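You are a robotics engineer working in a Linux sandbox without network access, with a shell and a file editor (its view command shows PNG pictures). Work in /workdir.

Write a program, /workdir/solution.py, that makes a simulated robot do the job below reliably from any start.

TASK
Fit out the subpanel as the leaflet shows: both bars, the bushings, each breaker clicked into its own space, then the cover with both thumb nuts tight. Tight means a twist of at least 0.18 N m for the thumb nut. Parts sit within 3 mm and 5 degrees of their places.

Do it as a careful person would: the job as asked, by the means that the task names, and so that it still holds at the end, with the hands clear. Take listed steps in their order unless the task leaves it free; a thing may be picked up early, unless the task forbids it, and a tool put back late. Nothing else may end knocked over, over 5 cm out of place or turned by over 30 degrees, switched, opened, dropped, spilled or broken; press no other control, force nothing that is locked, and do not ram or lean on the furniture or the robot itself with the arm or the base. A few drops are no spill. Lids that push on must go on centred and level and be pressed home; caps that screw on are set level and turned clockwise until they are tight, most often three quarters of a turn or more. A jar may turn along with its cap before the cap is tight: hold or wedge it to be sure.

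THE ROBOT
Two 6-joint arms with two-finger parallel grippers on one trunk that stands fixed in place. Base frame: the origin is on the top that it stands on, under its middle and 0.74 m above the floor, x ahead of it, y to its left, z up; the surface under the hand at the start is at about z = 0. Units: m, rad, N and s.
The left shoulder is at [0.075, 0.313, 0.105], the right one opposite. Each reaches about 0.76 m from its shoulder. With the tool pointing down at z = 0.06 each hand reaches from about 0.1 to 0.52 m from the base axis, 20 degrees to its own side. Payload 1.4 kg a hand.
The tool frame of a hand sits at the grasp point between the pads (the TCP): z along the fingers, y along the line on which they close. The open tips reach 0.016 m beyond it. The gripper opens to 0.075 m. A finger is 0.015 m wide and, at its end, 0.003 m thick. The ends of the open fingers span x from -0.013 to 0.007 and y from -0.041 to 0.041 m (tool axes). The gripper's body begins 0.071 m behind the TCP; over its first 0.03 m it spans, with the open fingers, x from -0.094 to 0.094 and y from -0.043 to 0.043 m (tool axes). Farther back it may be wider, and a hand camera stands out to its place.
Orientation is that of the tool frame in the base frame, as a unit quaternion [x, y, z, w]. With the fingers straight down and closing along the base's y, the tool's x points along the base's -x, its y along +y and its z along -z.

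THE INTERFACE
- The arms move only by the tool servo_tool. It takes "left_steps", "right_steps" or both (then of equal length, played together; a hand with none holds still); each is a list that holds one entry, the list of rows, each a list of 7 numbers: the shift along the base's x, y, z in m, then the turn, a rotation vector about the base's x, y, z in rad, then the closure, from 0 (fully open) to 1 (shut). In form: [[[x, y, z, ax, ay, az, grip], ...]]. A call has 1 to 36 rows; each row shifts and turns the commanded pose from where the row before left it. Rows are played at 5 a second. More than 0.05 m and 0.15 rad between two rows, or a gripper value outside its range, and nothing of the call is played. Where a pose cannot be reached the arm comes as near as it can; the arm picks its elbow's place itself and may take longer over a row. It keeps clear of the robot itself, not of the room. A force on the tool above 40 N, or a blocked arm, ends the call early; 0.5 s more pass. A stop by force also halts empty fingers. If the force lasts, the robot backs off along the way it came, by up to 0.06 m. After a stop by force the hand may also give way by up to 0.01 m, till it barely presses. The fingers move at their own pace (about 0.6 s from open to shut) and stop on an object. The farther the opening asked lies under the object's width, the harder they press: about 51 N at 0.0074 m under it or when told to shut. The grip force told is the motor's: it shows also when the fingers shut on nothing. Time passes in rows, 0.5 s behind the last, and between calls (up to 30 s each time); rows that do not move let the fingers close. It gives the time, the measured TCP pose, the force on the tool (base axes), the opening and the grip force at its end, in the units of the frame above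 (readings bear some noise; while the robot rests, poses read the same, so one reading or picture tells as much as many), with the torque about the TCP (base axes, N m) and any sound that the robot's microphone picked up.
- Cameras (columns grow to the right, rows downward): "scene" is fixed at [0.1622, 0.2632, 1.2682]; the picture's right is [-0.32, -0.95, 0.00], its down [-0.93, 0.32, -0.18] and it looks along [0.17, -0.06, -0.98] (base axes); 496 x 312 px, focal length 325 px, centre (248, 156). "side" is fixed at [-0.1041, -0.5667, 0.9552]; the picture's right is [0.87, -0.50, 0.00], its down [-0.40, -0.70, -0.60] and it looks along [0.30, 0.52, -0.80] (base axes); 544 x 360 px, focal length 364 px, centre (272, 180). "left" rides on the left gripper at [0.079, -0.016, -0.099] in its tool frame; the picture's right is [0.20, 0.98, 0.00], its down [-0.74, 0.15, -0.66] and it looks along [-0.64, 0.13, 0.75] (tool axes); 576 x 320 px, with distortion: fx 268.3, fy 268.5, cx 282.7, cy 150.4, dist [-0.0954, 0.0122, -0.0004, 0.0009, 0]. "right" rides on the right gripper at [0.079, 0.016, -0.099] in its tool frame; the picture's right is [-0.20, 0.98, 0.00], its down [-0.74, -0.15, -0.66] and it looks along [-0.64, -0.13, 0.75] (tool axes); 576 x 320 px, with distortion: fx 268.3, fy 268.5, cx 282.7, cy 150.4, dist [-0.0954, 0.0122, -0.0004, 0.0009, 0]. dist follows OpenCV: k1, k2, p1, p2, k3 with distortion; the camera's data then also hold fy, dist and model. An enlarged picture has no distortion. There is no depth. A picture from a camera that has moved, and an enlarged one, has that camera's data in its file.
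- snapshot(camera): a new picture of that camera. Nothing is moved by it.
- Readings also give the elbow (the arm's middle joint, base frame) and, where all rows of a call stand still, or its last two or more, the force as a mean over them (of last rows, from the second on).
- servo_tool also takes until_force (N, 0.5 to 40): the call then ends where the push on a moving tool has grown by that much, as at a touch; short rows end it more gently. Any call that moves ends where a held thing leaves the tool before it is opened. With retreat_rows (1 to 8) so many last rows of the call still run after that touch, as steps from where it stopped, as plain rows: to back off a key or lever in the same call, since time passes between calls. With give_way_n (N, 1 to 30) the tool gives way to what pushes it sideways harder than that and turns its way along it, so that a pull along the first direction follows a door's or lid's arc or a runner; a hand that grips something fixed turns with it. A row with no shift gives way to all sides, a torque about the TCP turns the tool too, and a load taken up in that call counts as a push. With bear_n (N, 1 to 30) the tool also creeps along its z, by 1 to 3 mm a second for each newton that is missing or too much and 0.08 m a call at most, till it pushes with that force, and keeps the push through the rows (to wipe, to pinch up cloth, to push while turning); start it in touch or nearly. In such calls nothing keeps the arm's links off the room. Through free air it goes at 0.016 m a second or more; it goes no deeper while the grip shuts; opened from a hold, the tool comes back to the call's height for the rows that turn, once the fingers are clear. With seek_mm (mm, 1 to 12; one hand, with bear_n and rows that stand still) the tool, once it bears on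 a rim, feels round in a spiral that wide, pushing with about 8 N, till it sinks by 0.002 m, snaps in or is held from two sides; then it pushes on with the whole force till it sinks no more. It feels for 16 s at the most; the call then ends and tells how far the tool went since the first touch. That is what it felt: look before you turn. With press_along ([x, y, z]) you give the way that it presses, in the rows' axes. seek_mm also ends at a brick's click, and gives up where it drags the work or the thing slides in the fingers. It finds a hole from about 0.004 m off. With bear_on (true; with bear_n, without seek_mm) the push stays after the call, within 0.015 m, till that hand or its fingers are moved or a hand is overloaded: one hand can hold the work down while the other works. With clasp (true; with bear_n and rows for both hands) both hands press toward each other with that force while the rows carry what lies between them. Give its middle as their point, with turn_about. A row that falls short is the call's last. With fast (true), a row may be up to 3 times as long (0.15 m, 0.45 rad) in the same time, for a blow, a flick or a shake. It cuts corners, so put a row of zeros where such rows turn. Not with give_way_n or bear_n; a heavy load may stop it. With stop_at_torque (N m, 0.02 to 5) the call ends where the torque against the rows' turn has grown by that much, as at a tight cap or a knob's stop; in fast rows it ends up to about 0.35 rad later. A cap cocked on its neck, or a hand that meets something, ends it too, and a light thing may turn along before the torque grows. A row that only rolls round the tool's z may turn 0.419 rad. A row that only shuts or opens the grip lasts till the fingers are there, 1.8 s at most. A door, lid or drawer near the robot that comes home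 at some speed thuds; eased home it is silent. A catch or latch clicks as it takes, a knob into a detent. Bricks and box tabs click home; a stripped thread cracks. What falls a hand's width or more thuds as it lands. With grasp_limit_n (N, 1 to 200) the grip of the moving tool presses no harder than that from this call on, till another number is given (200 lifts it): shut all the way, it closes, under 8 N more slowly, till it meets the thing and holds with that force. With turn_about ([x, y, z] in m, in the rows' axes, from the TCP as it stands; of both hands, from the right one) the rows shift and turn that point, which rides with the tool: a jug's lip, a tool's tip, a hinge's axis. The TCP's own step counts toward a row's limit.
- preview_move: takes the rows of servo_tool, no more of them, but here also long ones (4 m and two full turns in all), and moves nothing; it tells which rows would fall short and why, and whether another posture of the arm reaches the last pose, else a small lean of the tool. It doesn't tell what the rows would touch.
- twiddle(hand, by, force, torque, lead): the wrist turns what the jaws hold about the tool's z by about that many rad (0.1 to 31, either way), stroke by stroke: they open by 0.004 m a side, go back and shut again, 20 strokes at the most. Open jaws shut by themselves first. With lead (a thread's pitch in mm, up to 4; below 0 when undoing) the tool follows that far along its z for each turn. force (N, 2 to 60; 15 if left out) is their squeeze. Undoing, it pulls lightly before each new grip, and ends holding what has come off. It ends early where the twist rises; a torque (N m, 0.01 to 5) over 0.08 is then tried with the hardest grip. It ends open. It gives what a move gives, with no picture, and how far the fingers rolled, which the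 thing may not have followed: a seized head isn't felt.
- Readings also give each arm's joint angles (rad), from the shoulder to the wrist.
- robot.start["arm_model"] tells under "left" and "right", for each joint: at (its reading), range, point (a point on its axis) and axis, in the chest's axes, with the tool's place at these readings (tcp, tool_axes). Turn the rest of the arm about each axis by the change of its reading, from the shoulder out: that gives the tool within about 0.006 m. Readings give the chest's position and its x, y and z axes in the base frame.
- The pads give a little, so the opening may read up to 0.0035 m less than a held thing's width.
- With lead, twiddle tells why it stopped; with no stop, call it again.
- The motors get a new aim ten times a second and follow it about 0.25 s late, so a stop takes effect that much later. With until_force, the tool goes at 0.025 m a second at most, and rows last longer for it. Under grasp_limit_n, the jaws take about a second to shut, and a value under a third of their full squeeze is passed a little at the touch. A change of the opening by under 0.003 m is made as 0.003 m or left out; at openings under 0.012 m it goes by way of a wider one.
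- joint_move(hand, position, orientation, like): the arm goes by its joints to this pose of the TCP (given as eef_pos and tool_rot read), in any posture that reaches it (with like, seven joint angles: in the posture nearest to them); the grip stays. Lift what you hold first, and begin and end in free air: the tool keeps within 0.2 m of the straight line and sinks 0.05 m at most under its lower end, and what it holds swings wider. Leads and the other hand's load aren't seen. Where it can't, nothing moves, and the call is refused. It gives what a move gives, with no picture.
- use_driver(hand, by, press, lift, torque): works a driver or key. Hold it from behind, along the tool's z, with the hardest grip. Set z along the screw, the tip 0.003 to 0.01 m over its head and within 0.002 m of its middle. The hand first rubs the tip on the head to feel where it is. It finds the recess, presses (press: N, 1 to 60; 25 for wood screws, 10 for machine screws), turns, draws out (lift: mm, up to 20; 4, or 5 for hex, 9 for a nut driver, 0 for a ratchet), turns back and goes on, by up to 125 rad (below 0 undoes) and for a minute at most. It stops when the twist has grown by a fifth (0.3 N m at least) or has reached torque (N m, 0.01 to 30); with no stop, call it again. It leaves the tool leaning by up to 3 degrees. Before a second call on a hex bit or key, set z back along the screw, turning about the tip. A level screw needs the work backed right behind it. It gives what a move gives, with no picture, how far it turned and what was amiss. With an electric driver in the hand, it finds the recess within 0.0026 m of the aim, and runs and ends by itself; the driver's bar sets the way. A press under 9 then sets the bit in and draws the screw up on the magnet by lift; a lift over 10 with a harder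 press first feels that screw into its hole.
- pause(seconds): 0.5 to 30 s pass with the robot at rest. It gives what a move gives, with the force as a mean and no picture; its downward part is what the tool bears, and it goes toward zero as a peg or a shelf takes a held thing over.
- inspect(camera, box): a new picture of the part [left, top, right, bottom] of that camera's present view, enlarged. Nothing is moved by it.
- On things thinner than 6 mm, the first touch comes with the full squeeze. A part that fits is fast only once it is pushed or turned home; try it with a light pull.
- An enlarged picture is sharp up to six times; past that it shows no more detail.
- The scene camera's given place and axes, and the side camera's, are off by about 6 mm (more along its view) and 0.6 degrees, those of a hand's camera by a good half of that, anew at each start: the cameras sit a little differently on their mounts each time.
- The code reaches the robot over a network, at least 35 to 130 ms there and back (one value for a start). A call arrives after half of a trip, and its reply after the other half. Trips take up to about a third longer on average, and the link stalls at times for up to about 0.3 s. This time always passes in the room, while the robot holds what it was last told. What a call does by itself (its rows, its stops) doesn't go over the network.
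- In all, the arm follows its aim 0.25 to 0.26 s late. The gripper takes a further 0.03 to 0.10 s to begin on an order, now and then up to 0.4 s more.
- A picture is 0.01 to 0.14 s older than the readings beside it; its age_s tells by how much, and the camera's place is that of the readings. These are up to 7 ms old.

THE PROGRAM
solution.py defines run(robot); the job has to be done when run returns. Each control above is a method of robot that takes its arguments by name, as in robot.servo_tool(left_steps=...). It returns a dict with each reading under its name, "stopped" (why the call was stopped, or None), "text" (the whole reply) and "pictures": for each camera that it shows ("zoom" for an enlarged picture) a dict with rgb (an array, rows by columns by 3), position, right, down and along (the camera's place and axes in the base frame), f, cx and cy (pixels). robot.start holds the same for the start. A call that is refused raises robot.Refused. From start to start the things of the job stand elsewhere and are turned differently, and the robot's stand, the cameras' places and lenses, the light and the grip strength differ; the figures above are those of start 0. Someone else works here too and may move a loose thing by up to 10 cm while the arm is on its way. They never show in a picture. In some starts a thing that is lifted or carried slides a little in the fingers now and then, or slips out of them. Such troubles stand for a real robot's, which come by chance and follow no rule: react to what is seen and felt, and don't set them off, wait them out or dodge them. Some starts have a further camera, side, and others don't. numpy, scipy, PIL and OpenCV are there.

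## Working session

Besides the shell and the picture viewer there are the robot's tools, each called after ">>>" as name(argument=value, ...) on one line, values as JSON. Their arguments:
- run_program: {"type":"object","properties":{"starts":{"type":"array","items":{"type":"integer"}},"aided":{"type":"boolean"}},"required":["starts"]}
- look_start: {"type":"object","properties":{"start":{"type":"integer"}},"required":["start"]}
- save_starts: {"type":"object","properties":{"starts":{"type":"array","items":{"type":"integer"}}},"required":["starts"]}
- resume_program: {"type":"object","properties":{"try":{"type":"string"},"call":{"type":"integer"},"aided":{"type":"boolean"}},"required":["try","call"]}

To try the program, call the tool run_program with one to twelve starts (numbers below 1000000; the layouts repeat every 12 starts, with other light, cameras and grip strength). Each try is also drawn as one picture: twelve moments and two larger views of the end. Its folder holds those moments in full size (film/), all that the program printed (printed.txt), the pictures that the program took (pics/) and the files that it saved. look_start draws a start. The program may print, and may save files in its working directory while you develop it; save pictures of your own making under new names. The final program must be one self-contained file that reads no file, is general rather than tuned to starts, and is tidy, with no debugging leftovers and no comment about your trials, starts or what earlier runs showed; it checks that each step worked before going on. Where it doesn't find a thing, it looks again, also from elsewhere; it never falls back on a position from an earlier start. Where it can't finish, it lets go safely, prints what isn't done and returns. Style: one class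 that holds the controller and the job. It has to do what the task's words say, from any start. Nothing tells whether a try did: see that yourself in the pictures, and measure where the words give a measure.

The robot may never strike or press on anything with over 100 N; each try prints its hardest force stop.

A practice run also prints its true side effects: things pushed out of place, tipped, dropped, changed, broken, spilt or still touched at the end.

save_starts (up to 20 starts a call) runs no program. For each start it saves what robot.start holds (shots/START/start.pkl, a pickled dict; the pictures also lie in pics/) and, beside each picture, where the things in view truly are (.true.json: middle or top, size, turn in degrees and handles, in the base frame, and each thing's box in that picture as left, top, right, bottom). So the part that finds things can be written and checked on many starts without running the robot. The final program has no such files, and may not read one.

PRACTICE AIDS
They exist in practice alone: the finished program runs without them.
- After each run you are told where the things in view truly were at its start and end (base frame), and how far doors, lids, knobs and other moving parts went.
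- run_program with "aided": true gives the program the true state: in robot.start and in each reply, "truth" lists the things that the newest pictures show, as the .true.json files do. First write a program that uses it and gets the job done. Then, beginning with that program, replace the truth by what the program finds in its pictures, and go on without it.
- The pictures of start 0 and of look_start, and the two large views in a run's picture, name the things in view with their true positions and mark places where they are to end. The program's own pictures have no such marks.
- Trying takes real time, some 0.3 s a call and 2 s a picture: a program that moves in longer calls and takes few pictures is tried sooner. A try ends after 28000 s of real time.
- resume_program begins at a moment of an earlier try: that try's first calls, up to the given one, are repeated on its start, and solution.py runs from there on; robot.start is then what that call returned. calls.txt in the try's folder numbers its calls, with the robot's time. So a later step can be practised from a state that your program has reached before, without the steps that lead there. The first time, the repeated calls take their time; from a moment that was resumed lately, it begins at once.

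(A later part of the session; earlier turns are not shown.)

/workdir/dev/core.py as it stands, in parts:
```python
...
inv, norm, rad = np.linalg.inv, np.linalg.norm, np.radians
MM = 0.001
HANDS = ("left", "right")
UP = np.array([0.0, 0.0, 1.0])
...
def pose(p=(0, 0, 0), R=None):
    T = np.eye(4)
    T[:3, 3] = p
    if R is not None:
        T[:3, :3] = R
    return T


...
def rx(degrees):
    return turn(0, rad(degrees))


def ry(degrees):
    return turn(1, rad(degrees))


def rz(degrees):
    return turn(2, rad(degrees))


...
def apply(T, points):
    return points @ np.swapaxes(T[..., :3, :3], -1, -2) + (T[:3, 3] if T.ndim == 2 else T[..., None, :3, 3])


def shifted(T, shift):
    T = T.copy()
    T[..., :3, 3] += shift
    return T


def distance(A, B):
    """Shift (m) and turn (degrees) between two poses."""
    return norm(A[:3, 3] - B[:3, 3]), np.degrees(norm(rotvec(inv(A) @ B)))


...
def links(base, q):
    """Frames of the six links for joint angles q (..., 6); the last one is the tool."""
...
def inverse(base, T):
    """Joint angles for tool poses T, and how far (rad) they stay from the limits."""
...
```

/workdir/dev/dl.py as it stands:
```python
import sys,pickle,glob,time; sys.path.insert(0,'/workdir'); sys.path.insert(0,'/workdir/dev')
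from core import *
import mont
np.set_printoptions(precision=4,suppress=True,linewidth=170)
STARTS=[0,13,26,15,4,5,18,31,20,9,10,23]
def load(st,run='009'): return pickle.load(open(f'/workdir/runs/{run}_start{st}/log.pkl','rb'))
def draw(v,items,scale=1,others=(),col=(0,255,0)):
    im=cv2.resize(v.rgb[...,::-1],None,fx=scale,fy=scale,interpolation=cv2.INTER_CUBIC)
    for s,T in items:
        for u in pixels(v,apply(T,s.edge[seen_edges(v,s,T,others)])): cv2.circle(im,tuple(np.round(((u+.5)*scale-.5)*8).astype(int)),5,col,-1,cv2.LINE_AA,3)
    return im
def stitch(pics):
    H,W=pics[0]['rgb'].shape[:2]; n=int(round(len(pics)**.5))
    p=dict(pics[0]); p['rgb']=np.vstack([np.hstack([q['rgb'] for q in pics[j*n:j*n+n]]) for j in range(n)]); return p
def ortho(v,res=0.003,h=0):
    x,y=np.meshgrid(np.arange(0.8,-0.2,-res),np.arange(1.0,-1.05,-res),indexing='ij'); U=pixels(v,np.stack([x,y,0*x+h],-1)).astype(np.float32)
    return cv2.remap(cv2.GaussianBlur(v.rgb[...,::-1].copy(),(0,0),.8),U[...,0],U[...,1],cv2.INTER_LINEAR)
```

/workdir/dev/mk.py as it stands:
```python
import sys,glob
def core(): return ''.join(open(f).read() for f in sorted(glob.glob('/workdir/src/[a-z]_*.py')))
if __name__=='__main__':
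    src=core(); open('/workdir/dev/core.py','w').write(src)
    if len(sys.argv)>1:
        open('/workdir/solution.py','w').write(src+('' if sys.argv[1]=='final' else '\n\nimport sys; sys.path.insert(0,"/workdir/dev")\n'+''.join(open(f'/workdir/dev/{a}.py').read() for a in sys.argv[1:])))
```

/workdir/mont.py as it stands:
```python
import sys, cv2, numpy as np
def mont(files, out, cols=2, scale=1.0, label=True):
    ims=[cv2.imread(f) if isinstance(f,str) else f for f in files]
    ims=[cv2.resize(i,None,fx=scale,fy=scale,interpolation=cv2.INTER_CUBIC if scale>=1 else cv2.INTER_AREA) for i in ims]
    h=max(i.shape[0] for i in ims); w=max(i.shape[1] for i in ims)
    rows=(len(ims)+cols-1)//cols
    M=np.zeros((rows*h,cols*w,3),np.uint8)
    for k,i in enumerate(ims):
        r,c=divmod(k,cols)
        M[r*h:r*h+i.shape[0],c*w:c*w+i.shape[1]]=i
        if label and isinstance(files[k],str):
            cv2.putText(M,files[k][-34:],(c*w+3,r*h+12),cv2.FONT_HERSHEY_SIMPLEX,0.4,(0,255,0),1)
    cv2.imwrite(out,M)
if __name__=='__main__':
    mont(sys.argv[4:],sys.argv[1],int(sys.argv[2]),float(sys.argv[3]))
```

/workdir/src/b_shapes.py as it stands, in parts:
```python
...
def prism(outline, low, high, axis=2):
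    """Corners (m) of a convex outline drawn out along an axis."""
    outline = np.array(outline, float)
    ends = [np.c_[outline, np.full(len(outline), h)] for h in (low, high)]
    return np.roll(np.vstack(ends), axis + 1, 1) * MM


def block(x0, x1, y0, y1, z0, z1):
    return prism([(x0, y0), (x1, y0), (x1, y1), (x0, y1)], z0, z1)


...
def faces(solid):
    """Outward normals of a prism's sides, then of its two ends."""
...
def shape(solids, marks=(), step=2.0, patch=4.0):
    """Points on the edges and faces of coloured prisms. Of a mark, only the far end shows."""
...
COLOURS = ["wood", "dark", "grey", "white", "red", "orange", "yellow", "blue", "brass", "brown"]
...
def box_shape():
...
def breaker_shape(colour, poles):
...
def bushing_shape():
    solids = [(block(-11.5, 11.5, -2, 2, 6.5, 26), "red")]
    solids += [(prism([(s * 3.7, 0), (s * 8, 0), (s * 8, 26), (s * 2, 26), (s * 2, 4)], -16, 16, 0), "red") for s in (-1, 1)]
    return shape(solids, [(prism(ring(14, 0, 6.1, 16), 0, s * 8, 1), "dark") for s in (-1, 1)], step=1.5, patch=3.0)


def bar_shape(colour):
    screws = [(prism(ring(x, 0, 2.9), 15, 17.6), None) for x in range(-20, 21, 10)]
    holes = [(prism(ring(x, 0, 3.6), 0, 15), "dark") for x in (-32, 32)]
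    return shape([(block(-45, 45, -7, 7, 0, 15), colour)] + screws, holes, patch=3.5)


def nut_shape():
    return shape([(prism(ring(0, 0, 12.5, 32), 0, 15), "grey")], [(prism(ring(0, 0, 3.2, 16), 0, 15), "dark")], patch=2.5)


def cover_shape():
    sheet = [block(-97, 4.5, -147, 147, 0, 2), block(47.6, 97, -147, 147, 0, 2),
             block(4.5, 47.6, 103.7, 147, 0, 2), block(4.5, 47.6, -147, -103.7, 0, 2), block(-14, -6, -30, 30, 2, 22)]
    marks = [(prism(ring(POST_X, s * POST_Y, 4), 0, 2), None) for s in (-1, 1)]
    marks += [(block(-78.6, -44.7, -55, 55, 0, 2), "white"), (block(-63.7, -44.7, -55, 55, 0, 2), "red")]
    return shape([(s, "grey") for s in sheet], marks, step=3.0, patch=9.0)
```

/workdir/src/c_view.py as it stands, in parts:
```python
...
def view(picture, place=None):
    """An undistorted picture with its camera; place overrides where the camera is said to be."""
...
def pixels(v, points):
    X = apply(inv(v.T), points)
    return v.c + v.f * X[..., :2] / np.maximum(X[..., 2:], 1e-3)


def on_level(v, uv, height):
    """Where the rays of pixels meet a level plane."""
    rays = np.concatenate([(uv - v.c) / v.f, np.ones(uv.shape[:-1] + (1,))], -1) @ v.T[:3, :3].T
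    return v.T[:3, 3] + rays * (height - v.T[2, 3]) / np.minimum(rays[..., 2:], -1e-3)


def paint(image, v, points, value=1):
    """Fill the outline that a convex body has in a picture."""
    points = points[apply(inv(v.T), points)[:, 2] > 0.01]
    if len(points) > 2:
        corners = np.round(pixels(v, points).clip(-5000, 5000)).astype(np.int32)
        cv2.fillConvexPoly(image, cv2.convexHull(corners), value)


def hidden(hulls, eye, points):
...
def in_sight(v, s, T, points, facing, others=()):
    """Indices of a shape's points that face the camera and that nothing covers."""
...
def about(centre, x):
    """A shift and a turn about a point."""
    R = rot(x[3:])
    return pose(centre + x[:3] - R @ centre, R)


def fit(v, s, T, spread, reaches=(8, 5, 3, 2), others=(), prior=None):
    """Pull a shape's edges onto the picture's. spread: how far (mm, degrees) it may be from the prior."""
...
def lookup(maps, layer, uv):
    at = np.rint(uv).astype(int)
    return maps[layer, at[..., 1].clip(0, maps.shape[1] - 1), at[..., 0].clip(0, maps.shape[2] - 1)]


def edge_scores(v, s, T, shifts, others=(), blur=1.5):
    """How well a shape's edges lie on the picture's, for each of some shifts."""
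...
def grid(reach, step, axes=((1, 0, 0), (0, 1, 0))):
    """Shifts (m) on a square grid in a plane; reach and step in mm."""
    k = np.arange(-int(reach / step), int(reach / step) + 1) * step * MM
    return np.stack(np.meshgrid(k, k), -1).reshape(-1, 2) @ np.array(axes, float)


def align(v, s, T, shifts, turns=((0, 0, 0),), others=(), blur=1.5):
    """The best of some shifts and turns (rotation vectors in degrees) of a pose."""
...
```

View /workdir/v/a.png

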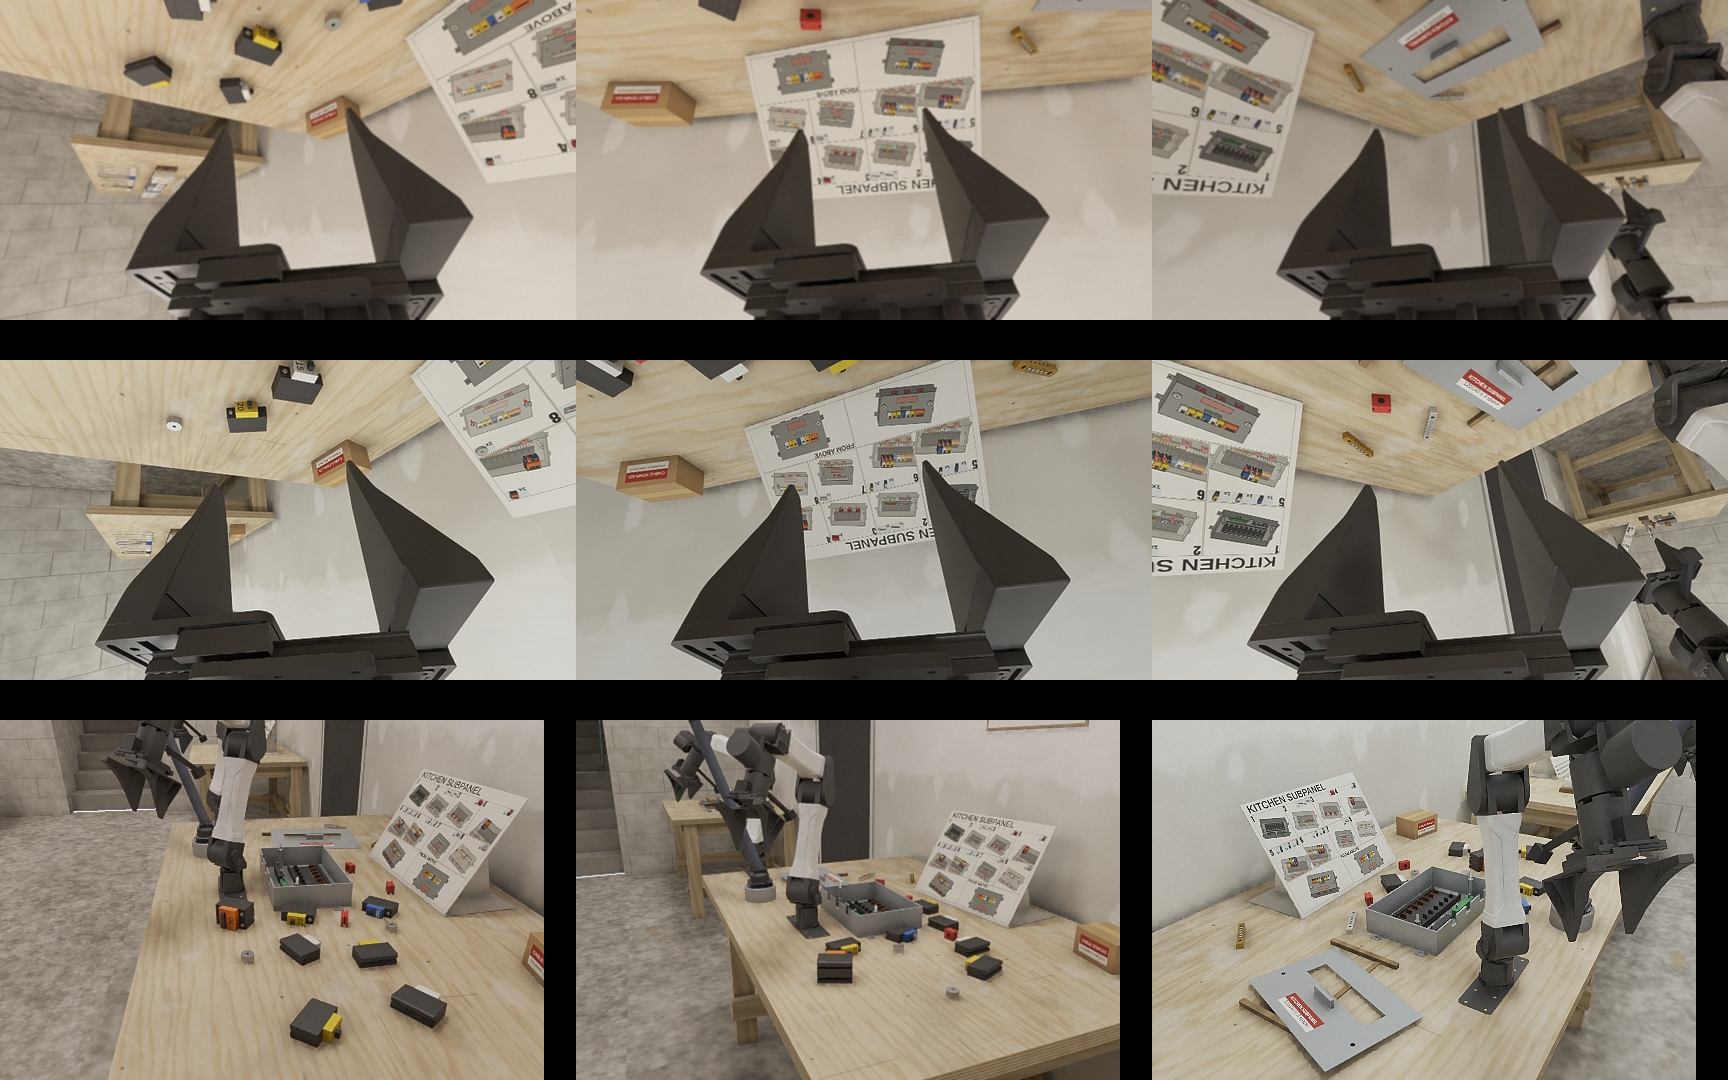

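```bash
cd /workdir; cat >> src/b_shapes.py <<'E'


def leaflet_shape():
    return shape([(prism([(0, -96), (263, 88), (262, 90), (0, -93)], -210, 210, 1), "white")], step=8.0, patch=22.0)


def carton_shape():
    return shape([(block(-45, 45, -65, 65, 0, 70), "brown")], step=4.0, patch=12.0)


def resting(s, turned):
    """The pose of a shape that lies on the table, turned so, with its middle over the origin."""
    corners = apply(turned, s.corners)
    return shifted(turned, -np.r_[apply(turned, s.centre)[:2], corners[:, 2].min()])


def kind(name, s, key, size, rests=(), symmetry=360, cap=None):
    """A sort of thing: its shape, main colour and rough size (mm), and the ways it can lie."""
    return NS(name=name, family=name.split()[-1], shape=s, key=key, size=size * MM, symmetry=symmetry, cap=cap,
              rests=[resting(s, turned) for turned in (np.eye(4), *rests)])


SIDES = (rx(90), rx(-90))
KINDS = {k.name: k for k in [
    kind("box", box_shape(), "dark", 200),
    kind("cover", cover_shape(), "grey", 200),
    kind("leaflet", leaflet_shape(), "white", 260),
    kind("carton", carton_shape(), "brown", 100, symmetry=180),
    *[kind(colour + " breaker", breaker_shape(colour, poles), "dark", 50, SIDES + (ry(90), ry(-90)), cap=colour)
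      for colour, poles in (("orange", 2), ("yellow", 1), ("blue", 1), ("white", 1))],
    kind("bushing", bushing_shape(), "red", 22, (rx(90), rx(180), ry(90)), 180),
    kind("ground bar", bar_shape("brass"), "brass", 30, (rx(90), rx(180)), 180),
    kind("neutral bar", bar_shape("grey"), "grey", 30, (rx(90), rx(180)), 180),
    kind("nut", nut_shape(), "grey", 22, (rx(90),), 1)]}
E
cat > src/d_find.py <<'E'


# ---------------------------------------------------------------- finding things on the table

# Logarithms of brightness, red / green and blue / green against the wood: mean, then spread.
TONES = [("wood", (0.0, 0.0, 0.0), (0.10, 0.03, 0.06)), ("wood", (-0.25, 0.03, -0.05), (0.22, 0.035, 0.07)),
         ("dark", (-0.85, -0.08, 0.18), (0.28, 0.06, 0.12)), ("grey", (-0.12, -0.10, 0.25), (0.22, 0.05, 0.09)),
         ("white", (0.08, -0.08, 0.20), (0.16, 0.05, 0.09)), ("red", (-0.85, 0.80, 0.15), (0.35, 0.28, 0.14)),
         ("orange", (-0.40, 0.42, -0.35), (0.28, 0.14, 0.22)), ("yellow", (-0.12, 0.04, -0.80), (0.28, 0.07, 0.30)),
         ("blue", (-0.45, -0.45, 0.60), (0.28, 0.20, 0.18)), ("brass", (-0.32, 0.10, -0.50), (0.28, 0.08, 0.22)),
         ("brown", (-0.30, 0.14, -0.20), (0.25, 0.06, 0.10))]
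ALIKE = [("grey", "white"), ("yellow", "brass")]


def read_colours(v):
    """For each colour and pixel, how strongly the pixel speaks for it (1) or against it (-1)."""
    logs = np.log(cv2.GaussianBlur(v.rgb.astype(np.float32), (0, 0), 0.8) + 4)
    tone = np.dstack([logs[..., 1], logs[..., 0] - logs[..., 1], logs[..., 2] - logs[..., 1]])
    small, open_ = tone[::4, ::4], v.blind[::4, ::4] == 0
    sample = small[open_ & (small[..., 1] - small[..., 2] > 0.15)]
    if len(sample) < 50:
        sample = small.reshape(-1, 3)
    wood = np.median(sample, 0)
    for width in (3.0, 2.0, 1.5):
        near = (np.abs(small - wood) < width * np.array([0.2, 0.03, 0.06])).all(-1) & open_
        wood = np.median(small[near], 0) if near.any() else wood
    blur = max(4.0, 0.012 * v.f / max(v.T[2, 3], 0.1))
    local = cv2.GaussianBlur((small - wood) * near[..., None], (0, 0), blur)
    local /= cv2.GaussianBlur(near.astype(np.float32), (0, 0), blur)[..., None] + 0.05
    tone -= wood + cv2.resize(local, tone.shape[1::-1])
    like = np.zeros((len(COLOURS),) + tone.shape[:2], np.float32)
    for colour, mean, spread in TONES:
        far = sum(((tone[..., k] - mean[k]) / spread[k]) ** 2 for k in range(3))
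        like[COLOURS.index(colour)] += (1 + far / 8) ** -5.5 / np.prod(spread) ** 0.5
    like /= like.sum(0) + 1e-9
    for pair in ALIKE:
        both = [COLOURS.index(c) for c in pair]
        like[both] = like[both].sum(0)
    v.wood = like[0].copy()
    v.odds = (like - v.wood) * (v.blind == 0)


def cover_up(v, s, T, grow=2):
    """Take a thing out of a picture, so that it is not found again."""
    mask = np.zeros_like(v.blind)
    for solid in s.solids:
        paint(mask, v, apply(T, solid))
    blot(v, cv2.dilate(mask, np.ones((2 * grow + 1,) * 2, np.uint8)))


def blot(v, mask):
    v.blind |= mask
    if v.odds is not None:
        v.odds[:, mask > 0] = 0


def facing_spots(v, s, T, most=150):
    """Places, colours and apparent areas of the points on a shape's near faces."""
    rays = apply(inv(T), v.T[:3, 3]) - s.spot
    area = s.area * (rays * s.facing).sum(1) / norm(rays, axis=1)
    i = np.flatnonzero(area > 0.05 * s.area)
    i = i[np.argsort((i * 0.618034) % 1)[:most]]
    return apply(T, s.spot[i]), s.tint[i], area[i] / area[i].sum()


def colour_scores(v, s, T, shifts):
    points, tint, share = facing_spots(v, s, T)
    return lookup(v.odds, tint, pixels(v, points + shifts[:, None])) @ share


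def judge(v, k, T):
    """How well a thing explains the picture: by colour, edges and free table round it; and how much of it shows."""
    s = k.shape
    rays = apply(inv(T), v.T[:3, 3]) - s.spot
    area = s.area * (rays * s.facing).sum(1) / norm(rays, axis=1)
    front = np.flatnonzero(area > 0)
    front = front[~hidden(s.hulls, apply(inv(T), v.T[:3, 3]), s.spot[front])]
    i = in_sight(v, s, T, s.spot, area > 0)
    if len(i) < 8:
        return NS(kind=k, T=T, shown=0.0, colour=0.0, cap=0.0, score=0.0)
    odds = lookup(v.odds, s.tint[i], pixels(v, apply(T, s.spot[i])))
    cap = s.tint[i] == COLOURS.index(k.cap or k.key)
    outline = cv2.convexHull(pixels(v, apply(T, s.corners)).astype(np.float32))[:, 0]
    border = np.vstack([np.linspace(a, b, int(norm(b - a) / 2) + 2) for a, b in zip(outline, np.roll(outline, 1, 0))])
    away = border - border.mean(0)
    border += away / norm(away, axis=1)[:, None] * max(3, 4 * MM * v.f / norm(v.T[:3, 3] - T[:3, 3]))
    free = lookup(v.blind[None], 0, border) == 0
    around = lookup(v.wood[None], 0, border)[free].mean() if free.any() else 0.5
    colour = float(odds @ area[i] / area[i].sum())
    edges = fit(v, s, T, (0.2,) * 6, (2,)).match
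    found = NS(kind=k, T=T, shown=area[i].sum() / area[front].sum(), colour=colour, edges=edges, around=around,
               cap=float(odds[cap].mean()) if cap.any() else 0.0)
    found.score = colour + edges + 0.5 * min(around, 0.7) + 0.3 * found.cap
    return found


ON_TABLE = (6, 6, 0.5, 0.3, 0.3, 8)


def search_at(v, k, seed, rests):
    """The best ways for a thing to lie where its main colour shows at a pixel."""
    s, tries = k.shape, []
    reach = max(0.3 * k.size, 0.7 * norm(s.centre - s.corners, axis=1).max() - k.size / 2) / MM
    shifts, step = grid(reach, reach / 4), 10 if k.size < 0.1 else 6
    for r in rests:
        for yaw in range(0, k.symmetry if r == 0 or k.family == "breaker" else max(180, k.symmetry), step):
            T = rz(yaw) @ k.rests[r]
            T = shifted(T, on_level(v, seed, 0.0) * [1, 1, 0])
            points, tint, share = facing_spots(v, s, T)
            share = share * (tint == COLOURS.index(k.key)) + 1e-9
            middle = share @ points / share.sum()
            T = shifted(T, on_level(v, seed, middle[2]) - middle)
            scores = colour_scores(v, s, T, shifts)
            tries.append((scores.max(), r, shifted(T, shifts[scores.argmax()])))
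    tries.sort(key=lambda t: -t[0])
    picked = []
    for score, r, T in tries:
        if score > max(0.15, tries[0][0] - 0.2) and len(picked) < 6 and all(distance(T, other)[1] > 22 for other in picked):
            picked.append(T)
    found = []
    for T in picked:
        fine = grid(reach / 3, reach / 9)
        trials = [about(apply(T, s.centre), np.r_[0, 0, 0, 0, 0, rad(a)]) @ T for a in np.linspace(-step, step, 5)]
        scores = np.array([colour_scores(v, s, t, fine) + edge_scores(v, s, t, fine) for t in trials])
        a, b = np.unravel_index(scores.argmax(), scores.shape)
        T = fit(v, s, shifted(trials[a], fine[b]), ON_TABLE, (5, 3, 2)).T
        found.append(judge(v, k, T))
    return sorted(found, key=lambda f: -f.score)


def seeds(v, k, most):
    """Pixels where a thing's main colour is densest."""
    size = k.size * v.f / norm(v.T[:3, 3] - on_level(v, np.array(v.blind.shape[::-1]) / 2, 0.0))
    shrink = max(1, int(size / 8))
    dense = cv2.resize(v.odds[COLOURS.index(k.key)].clip(0, 1), None, fx=1 / shrink, fy=1 / shrink,
                       interpolation=cv2.INTER_AREA)
    dense = cv2.GaussianBlur(dense, (0, 0), size / shrink / 3.5)
    rows, columns = np.nonzero((dense >= cv2.dilate(dense, np.ones((7, 7), np.uint8))) & (dense > 0.15))
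    order = np.argsort(-dense[rows, columns])[:most]
    return [((np.array([columns[i], rows[i]]) + 0.5) * shrink - 0.5, size) for i in order]


def plausible(found):
    return found.score > 1.35 and found.colour > 0.3 and found.shown > 0.4 and found.cap > 0.15


def find(v, kinds, most, every_rest=True):
    """Up to so many things of these kinds, which share their main colour. Each is taken out of the picture."""
    things, tried = [], []
    while len(things) < most:
        fresh = [(p, size) for p, size in seeds(v, kinds[0], most - len(things) + 6)
                 if all(norm(p - old) > size / 5 for old in tried)]
        if not fresh:
            break
        seed, size = fresh[0]
        tried.append(seed)
        x, y, r = int(seed[0]), int(seed[1]), int(size) + 1
        found = []
        for k in kinds:
            window = v.odds[COLOURS.index(k.cap or k.key), max(0, y - r):y + r, max(0, x - r):x + r]
            if (window > 0.5).sum() > 0.02 * size ** 2:
                found += search_at(v, k, seed, range(len(k.rests) if every_rest else 1))
        found = sorted((f for f in found if plausible(f)), key=lambda f: -f.score)
        if found:
            things.append(found[0])
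            cover_up(v, found[0].kind.shape, found[0].T)
    return things


def off_table(v):
    """Mask of what lies beyond the table top."""
    kernel = np.ones((max(3, int(0.05 * v.f / v.T[2, 3])),) * 2, np.uint8)
    wood = cv2.GaussianBlur(v.wood, (0, 0), 2) > 0.6
    count, label, stats, _ = cv2.connectedComponentsWithStats(cv2.morphologyEx(wood.astype(np.uint8), cv2.MORPH_OPEN, kernel))
    mask = np.ones_like(v.blind)
    if count > 1:
        large = stats[:, cv2.CC_STAT_AREA] > 0.25 * stats[1:, cv2.CC_STAT_AREA].max()
        large[0] = False
        cv2.fillConvexPoly(mask, cv2.convexHull(cv2.findNonZero(large[label].astype(np.uint8))), 0)
    return mask
E
cat > src/e_body.py <<'E'


# ---------------------------------------------------------------- the robot's body

def tube(a, b, radius):
    """Points whose hull is a capsule."""
    ball = np.array([(x, y, z) for x in (-1, 0, 1) for y in (-1, 0, 1) for z in (-1, 0, 1) if x or y or z], float)
    ball *= radius / norm(ball, axis=1)[:, None]
    return np.vstack([a + ball, b + ball])


# One finger, level by level: z, x from, x to, thickness (mm).
FINGER = [(16, -7, 5, 3), (8, -13, 7, 5), (0, -20, 7, 8), (-22, -42, 8, 15), (-37, -62, 9, 23), (-50, -94, 10, 30),
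          (-64, -94, 10, 30)]
PALM = [block(-94, 10, -48, 48, -88, -62), block(-94, -10, -34, 34, -140, -88)]


def finger(side, gap, first=0, last=None):
    """Corners (m, tool frame) of some levels of a finger."""
    return np.array([(x, side * (gap / MM / 2 + y), z) for z, x0, x1, thick in FINGER[first:last]
                     for x in (x0, x1) for y in (0, thick)]) * MM


def lens_side(hand):
    return 1 if hand == "right" else -1


def hand_bodies(hand, gap):
    camera = np.array([0.084, 0.016 * lens_side(hand), -0.107])
    return ([finger(s, gap, i, i + 2) for s in (-1, 1) for i in range(len(FINGER) - 1)] + PALM
            + [tube(camera, camera, 0.024), tube(camera, np.array([-0.01, 0, -0.12]), 0.012)])


def arm_bodies(base, q, hand, gap):
    """Convex bodies of an arm, as points in the base frame."""
    frames = links(base, q)
    at = [T[:3, 3] for T in frames]
    crook = apply(frames[2], np.array([-0.055, 0, 0.045]))
    foot = block(-38, 38, -102, 102, 0, 8) + at[0]
    return ([foot, tube(at[0], at[0] + 0.1 * UP, 0.045), tube(at[1], at[2], 0.045), tube(at[2], crook, 0.052),
             tube(crook, at[3], 0.045), tube(at[3], at[4], 0.052), tube(at[4], apply(frames[5], 0.05 * UP), 0.045)]
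            + [apply(frames[6], body) for body in hand_bodies(hand, gap)])


TRUNK = [tube(np.array([-0.02, 0, 0]), np.array([-0.02, 0, 0.03]), 0.055),
         tube(np.array([-0.02, 0, 0]), np.array([-0.17, 0, 0.5]), 0.035)]
E
python3 dev/mk.py; cat > dev/t_find.py <<'E'
from dl import *
B={'left':(0.06,0.3),'right':(0.06,-0.3)}
def scene(L,tag):
    P=[l for l in L if l['tag']==tag]; v=view(stitch([l['pic'] for l in P])); last=P[0]['last']; tr={}
    for h in HANDS:
        q=inverse(B[h],pose(last[h+'_eef_pos'],Rotation.from_quat(last[h+'_tool_rot']).as_matrix()))[0]
        for b in arm_bodies(B[h],q,h,0.075): paint(v.blind,v,b)
    for b in TRUNK: paint(v.blind,v,b)
    for l in L:
        for t in l['truth'] or []: tr[(t['name'],tuple(t['centre']))]=t
    return v,list(tr.values())
def detect(v):
    read_colours(v); K=KINDS; T=[]; tm=[]; t=time.time()
    T+=find(v,[K['leaflet']],1); blot(v,off_table(v))
    for ks,n in((['box'],1),(['cover'],1),(['carton'],1),([c+' breaker' for c in('orange','yellow','blue','white')],7),(['bushing'],3),(['ground bar'],1),(['neutral bar'],1),(['nut'],2)):
        tm.append(round(time.time()-t,1)); t=time.time(); T+=find(v,[K[k] for k in ks],n)
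    return T,tm
if __name__=='__main__':
    ims=[]; keep=[]
    for st in map(int,sys.argv[2:]) if sys.argv[2:] else STARTS:
        v,tr=scene(load(st),sys.argv[1]); b0=v.blind.copy(); T,tm=detect(v); o=[]; used=set()
        for f in T:
            c=apply(f.T,f.kind.shape.centre); cand=[(norm(c[:2]-t['centre'][:2]),i) for i,t in enumerate(tr) if f.kind.name in t['name']]
            d,i=min(cand) if cand else (0,-1); used.add(i if d<.03 else -1)
            o.append('%s%s %.0f/%.2f'%('!!' if d>0.02 else '',''.join(w[:2] for w in f.kind.name.split()),d*1000,f.score))
        print(st,'%.0fs'%sum(tm),' '.join(o),'MISSING',[t['name'] for i,t in enumerate(tr) if i not in used])
        v.blind=b0; im=draw(v,[(f.kind.shape,f.T) for f in T]); im[b0>0]=im[b0>0]*0.7; ims.append(im); keep.append((st,T))
    pickle.dump([(st,[(f.kind.name,f.T) for f in T]) for st,T in keep],open('/tmp/found.pkl','wb'))
    for st,im in zip([k[0] for k in keep],ims): cv2.imwrite(f'/workdir/v/f{st}.png',im)
E
cd dev; python3 t_find.py park 0 9 10
```

```text
0 4s bo 0/1.90 co 9/1.67 ca 14/1.70 whbr 13/1.92 yebr 11/2.11 yebr 13/2.25 orbr 0/2.13 blbr 11/1.95 bu 9/2.13 bu 10/2.04 bu 9/1.91 grba 9/2.08 nu 9/1.59 !!nu 400/1.43 MISSING ['neutral bar', 'orange double breaker', 'white breaker', 'yellow breaker', 'thumb nut']
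9 5s !!le 124/1.36 ca 0/1.80 yebr 12/2.01 whbr 12/1.89 blbr 13/1.79 yebr 13/2.15 orbr 0/1.79 bu 13/2.22 bu 13/2.02 bu 13/2.05 grba 10/1.65 !!neba 616/1.45 !!nu 427/1.45 !!nu 423/1.45 MISSING ['neutral bar', 'subpanel cover', 'orange double breaker', 'white breaker', 'yellow breaker', 'thumb nut', 'thumb nut', 'leaflet']
10 5s bo 0/2.09 co 8/2.22 ca 0/1.89 whbr 14/2.21 blbr 14/2.25 yebr 15/2.36 orbr 0/2.25 yebr 16/2.35 yebr 13/2.24 whbr 12/1.79 bu 12/2.32 bu 12/2.32 bu 13/2.22 grba 12/2.00 nu 12/2.26 nu 13/1.49 MISSING ['neutral bar', 'orange double breaker', 'leaflet']
```

```bash
cd /workdir/dev; sed -i "s/if f.kind.name in t\['name'\]/if f.kind.name in t['name'].replace('double ','')/" t_find.py; cd ..; python3 mont.py v/a.png 1 0.85 v/f0.png v/f9.png
```

```text
(no output)
```

View /workdir/v/a.png

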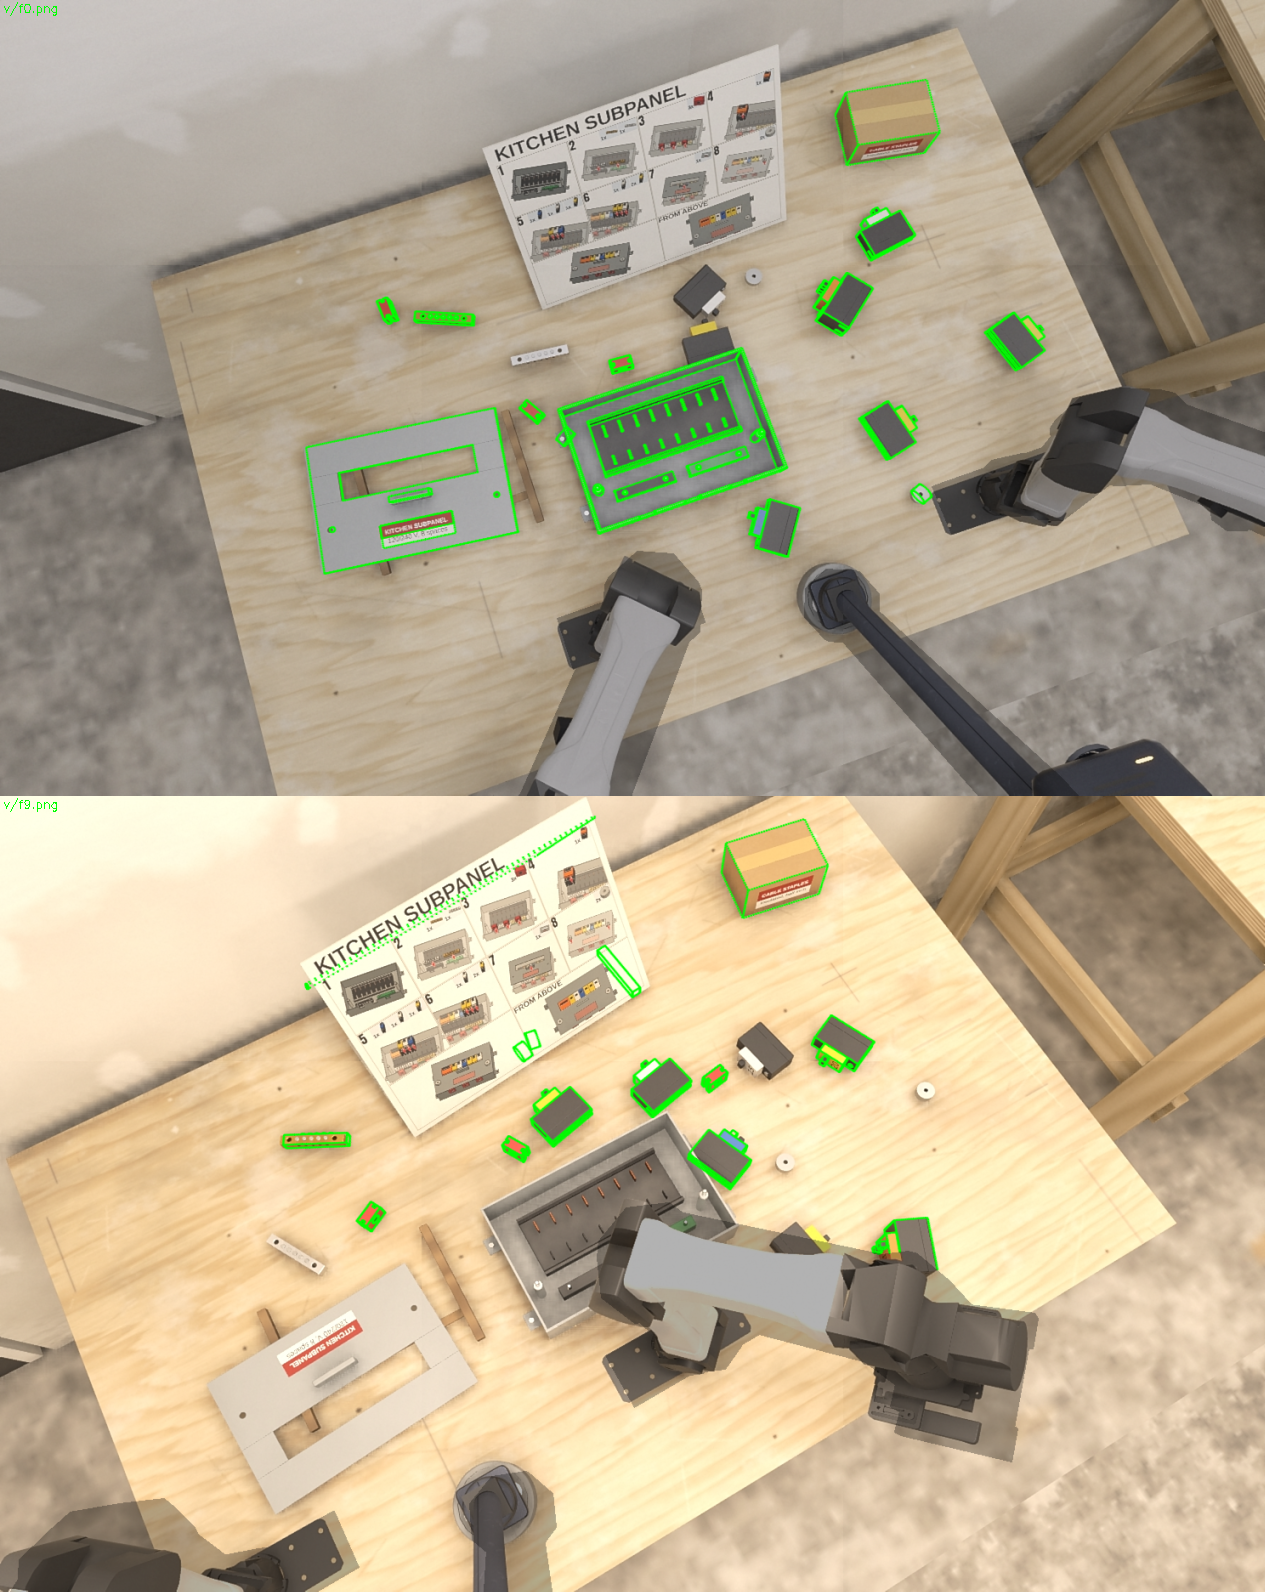

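```bash
cd /workdir/dev; cat > t_col.py <<'E'
from t_find import *
import os
if not os.path.exists('/tmp/samp.pkl'):
  SM={}
  for st in STARTS:
    L=load(st); acc={}
    for tag in('park','up'):
        v,tr=scene(L,tag); read_colours(v); b0=v.blind.copy(); F=find(v,[KINDS['bushing']],3,False)+find(v,[KINDS[c+' breaker'] for c in('orange','yellow','blue','white')],7); v.blind=b0; d=[]
        for f in F:
            c=apply(f.T,f.kind.shape.centre); e=min((c-t['centre'] for t in tr),key=norm)
            if norm(e)<.025: d.append(e)
        if not d: continue
        d=np.median(d,0)*[1,1,0]; items=[(f.kind,f.T) for f in F]
        for t in tr:
            n={'thumb nut':'nut','subpanel cover':'cover','cable staple carton':'carton'}.get(t['name'],t['name'])
            if n in('nut','cover','carton','leaflet','neutral bar','ground bar'):
                k=KINDS[n]; T=pose(np.array(t['centre'])+d)@rz(t['yaw']+(0 if 'bar' in n else 90))@pose(-k.shape.centre)
                T=fit(v,k.shape,align(v,k.shape,T,grid(6,1)),ON_TABLE).T; items.append((k,T))
        rgb=cv2.GaussianBlur(v.rgb.astype(np.float32),(0,0),0.8).transpose(2,0,1)
        for k,T in items:
            s=k.shape; rays=apply(inv(T),v.T[:3,3])-s.spot; i=in_sight(v,s,T,s.spot,(rays*s.facing).sum(1)/norm(rays,axis=1)>0.4); uv=pixels(v,apply(T,s.spot[i]))
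            for c in set(s.tint[i]):
                u=uv[s.tint[i]==c]
                if len(u)>8 and COLOURS[c] in(k.key,k.cap): acc.setdefault(k.name.split()[-1]+'-'+COLOURS[c],[]).append(np.array([lookup(rgb,j,u) for j in range(3)]).T)
        m=(v.wood>0.5)&(off_table(v)==0); acc.setdefault('wood',[]).append(rgb[:,m].T[::50])
    SM[st]={k:np.vstack(a) for k,a in acc.items()}
  pickle.dump(SM,open('/tmp/samp.pkl','wb'))
SM=pickle.load(open('/tmp/samp.pkl','rb'))
print([np.median(SM[s]['wood'],0).astype(int).tolist() for s in SM])
for name,fn in(('log',lambda p:np.log(p+4)),('sh275',lambda p:np.log((p+4)/(1-(p/275)**4)**.25)),('sh260',lambda p:np.log((p+4)/(1-(p/260)**3)**.33))):
    print(name)
    for k in sorted(SM[0]):
        M=[];S=[]
        for st in SM:
            if k not in SM[st]: continue
            t=lambda p:np.c_[fn(p)[:,1],fn(p)[:,0]-fn(p)[:,1],fn(p)[:,2]-fn(p)[:,1]]
            x=t(SM[st][k])-np.median(t(SM[st]['wood']),0); M.append(np.median(x,0)); S.append((np.percentile(x,84,0)-np.percentile(x,16,0))/2)
        M=np.array(M); print('%16s'%k,len(M),np.median(M,0).round(2),'min',M.min(0).round(2),'max',M.max(0).round(2),'in',np.median(S,0).round(2))
E
python3 t_col.py
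```

```text
[[176, 163, 145], [185, 174, 154], [163, 153, 133], [172, 154, 125], [188, 165, 139], [187, 175, 148], [159, 157, 145], [163, 155, 138], [182, 172, 150], [242, 212, 171], [147, 136, 114], [190, 178, 153]]
log
       bar-brass 12 [-0.29  0.15 -0.51] min [-0.53  0.13 -0.58] max [-0.19  0.19 -0.46] in [0.06 0.02 0.1 ]
        bar-grey 12 [-0.03 -0.02  0.04] min [-0.22 -0.04 -0.03] max [0.18 0.03 0.11] in [0.08 0.02 0.04]
    breaker-blue 12 [-0.3  -0.34  0.48] min [-0.37 -0.38  0.35] max [-0.12 -0.23  0.51] in [0.02 0.03 0.02]
    breaker-dark 12 [-0.66 -0.02  0.08] min [-0.72 -0.04  0.04] max [-0.59 -0.01  0.1 ] in [0.08 0.01 0.02]
  breaker-orange 12 [-0.16  0.31 -0.53] min [-0.24  0.16 -0.59] max [-0.06  0.36 -0.3 ] in [0.01 0.01 0.05]
   breaker-white 9 [ 0.18 -0.05  0.11] min [-0.59 -0.11  0.05] max [ 0.25 -0.03  0.15] in [0.17 0.01 0.01]
  breaker-yellow 12 [ 0.12  0.03 -0.78] min [ 0.06 -0.06 -0.81] max [ 0.17  0.05 -0.6 ] in [0.04 0.01 0.13]
     bushing-red 12 [-0.7   0.71 -0.01] min [-0.76  0.65 -0.05] max [-0.56  0.78  0.03] in [0.13 0.1  0.03]
    carton-brown 3 [-0.14  0.11 -0.22] min [-0.17  0.1  -0.23] max [-0.05  0.13 -0.17] in [0.2  0.05 0.03]
      cover-grey 12 [-0.02 -0.06  0.1 ] min [-0.06 -0.07  0.05] max [ 0.03 -0.04  0.12] in [0.03 0.   0.  ]
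        nut-grey 12 [ 0.07 -0.05  0.09] min [-0.02 -0.06  0.02] max [ 0.13 -0.02  0.12] in [0.09 0.01 0.02]
            wood 12 [0. 0. 0.] min [-0.  0.  0.] max [0. 0. 0.] in [0.14 0.03 0.06]
sh275
       bar-brass 12 [-0.32  0.15 -0.51] min [-0.55  0.13 -0.57] max [-0.2   0.18 -0.44] in [0.06 0.02 0.1 ]
        bar-grey 12 [-0.03 -0.02  0.04] min [-0.24 -0.06 -0.03] max [0.22 0.03 0.12] in [0.09 0.03 0.04]
    breaker-blue 12 [-0.33 -0.36  0.52] min [-0.4  -0.44  0.39] max [-0.13 -0.24  0.65] in [0.02 0.04 0.02]
    breaker-dark 12 [-0.7  -0.04  0.08] min [-0.75 -0.1   0.04] max [-0.62 -0.01  0.17] in [0.08 0.01 0.02]
  breaker-orange 12 [-0.17  0.38 -0.54] min [-0.26  0.33 -0.6 ] max [-0.07  0.43 -0.32] in [0.01 0.02 0.05]
   breaker-white 9 [ 0.23 -0.06  0.12] min [-0.63 -0.19  0.04] max [ 0.39 -0.01  0.14] in [0.17 0.01 0.01]
  breaker-yellow 12 [ 0.14  0.05 -0.81] min [ 0.06 -0.05 -0.88] max [ 0.23  0.1  -0.67] in [0.05 0.01 0.12]
     bushing-red 12 [-0.75  0.75 -0.01] min [-0.78  0.7  -0.05] max [-0.59  0.9   0.09] in [0.13 0.11 0.03]
    carton-brown 3 [-0.16  0.12 -0.23] min [-0.2   0.12 -0.23] max [-0.06  0.13 -0.17] in [0.21 0.05 0.04]
      cover-grey 12 [-0.02 -0.07  0.1 ] min [-0.07 -0.09  0.06] max [ 0.04 -0.05  0.15] in [0.03 0.   0.  ]
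        nut-grey 12 [ 0.09 -0.06  0.08] min [-0.02 -0.07  0.02] max [ 0.24 -0.02  0.13] in [0.11 0.01 0.02]
            wood 12 [0. 0. 0.] min [0. 0. 0.] max [0. 0. 0.] in [0.17 0.03 0.06]
sh260
       bar-brass 12 [-0.36  0.16 -0.51] min [-0.59  0.04 -0.56] max [-0.22  0.18 -0.41] in [0.07 0.03 0.11]
        bar-grey 12 [-0.04 -0.02  0.04] min [-0.26 -0.1  -0.03] max [0.27 0.03 0.14] in [0.11 0.03 0.04]
    breaker-blue 12 [-0.36 -0.39  0.57] min [-0.46 -0.67  0.44] max [-0.15 -0.26  0.84] in [0.02 0.04 0.03]
    breaker-dark 12 [-0.76 -0.04  0.09] min [-0.86 -0.29  0.05] max [-0.66 -0.01  0.25] in [0.09 0.01 0.02]
  breaker-orange 12 [-0.19  0.46 -0.55] min [-0.28  0.4  -0.63] max [-0.08  0.6  -0.34] in [0.01 0.03 0.05]
   breaker-white 9 [ 0.28 -0.08  0.09] min [-0.69 -0.38 -0.06] max [0.8  0.02 0.17] in [0.18 0.02 0.01]
  breaker-yellow 12 [ 0.17  0.07 -0.86] min [ 0.07 -0.08 -1.02] max [ 0.37  0.16 -0.75] in [0.06 0.01 0.13]
     bushing-red 12 [-0.8   0.81 -0.  ] min [-0.89  0.75 -0.05] max [-0.64  1.03  0.17] in [0.14 0.12 0.03]
    carton-brown 3 [-0.17  0.14 -0.24] min [-0.23  0.13 -0.26] max [-0.06  0.15 -0.16] in [0.22 0.04 0.04]
      cover-grey 12 [-0.02 -0.08  0.1 ] min [-0.08 -0.23  0.06] max [ 0.05 -0.05  0.18] in [0.04 0.   0.  ]
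        nut-grey 12 [ 0.11 -0.06  0.08] min [-0.02 -0.17  0.03] max [ 0.39 -0.01  0.15] in [0.12 0.01 0.02]
            wood 12 [0. 0. 0.] min [-0.  0.  0.] max [0. 0. 0.] in [0.19 0.04 0.07]
```

```bash
cd /workdir; python3 - <<'E'
import re
p='src/d_find.py'; s=open(p).read()
a=s.index('TONES = '); b=s.index('ALIKE =')
s=s[:a]+'''TONES = [("wood", (0.0, 0.0, 0.0), (0.05, 0.015, 0.033)), ("wood", (-0.15, 0.02, -0.04), (0.13, 0.022, 0.045)),
         ("dark", (-0.70, -0.02, 0.08), (0.20, 0.04, 0.07)), ("grey", (-0.06, -0.05, 0.10), (0.17, 0.025, 0.04)),
         ("white", (0.17, -0.04, 0.08), (0.10, 0.03, 0.05)), ("red", (-0.70, 0.70, 0.0), (0.25, 0.20, 0.10)),
         ("orange", (-0.25, 0.32, -0.50), (0.20, 0.08, 0.16)), ("yellow", (0.0, 0.03, -0.72), (0.22, 0.06, 0.20)),
         ("blue", (-0.35, -0.32, 0.46), (0.22, 0.12, 0.14)), ("brass", (-0.32, 0.15, -0.50), (0.22, 0.05, 0.15)),
         ("brown", (-0.22, 0.11, -0.21), (0.20, 0.035, 0.06))]
'''+s[b:]
s=s.replace("small[..., 1] - small[..., 2] > 0.15","small[..., 1] - small[..., 2] > 0.1").replace("width * np.array([0.2, 0.03, 0.06])","width * np.array([0.18, 0.025, 0.04])")
open(p,'w').write(s)
E
python3 dev/mk.py; cd dev; cat > /tmp/a.py <<'E'
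import sys; sys.path.insert(0,'/workdir/dev')
from t_find import *
PAL=np.array([(90,130,160),(0,0,0),(160,160,160),(255,255,255),(0,0,255),(0,140,255),(0,255,255),(255,80,0),(0,190,190),(20,60,110)],np.uint8); ims=[]
for st in(0,9,4,5,18,10):
    v,tr=scene(load(st),'park'); read_colours(v); m=off_table(v); o=v.odds.copy(); im=PAL[o.argmax(0)]; im[(m|v.blind)>0]//=2; ims.append(im)
mont.mont(ims,'/workdir/v/a.png',2,0.62)
E
python3 /tmp/a.py
```

```text
(no output)
```

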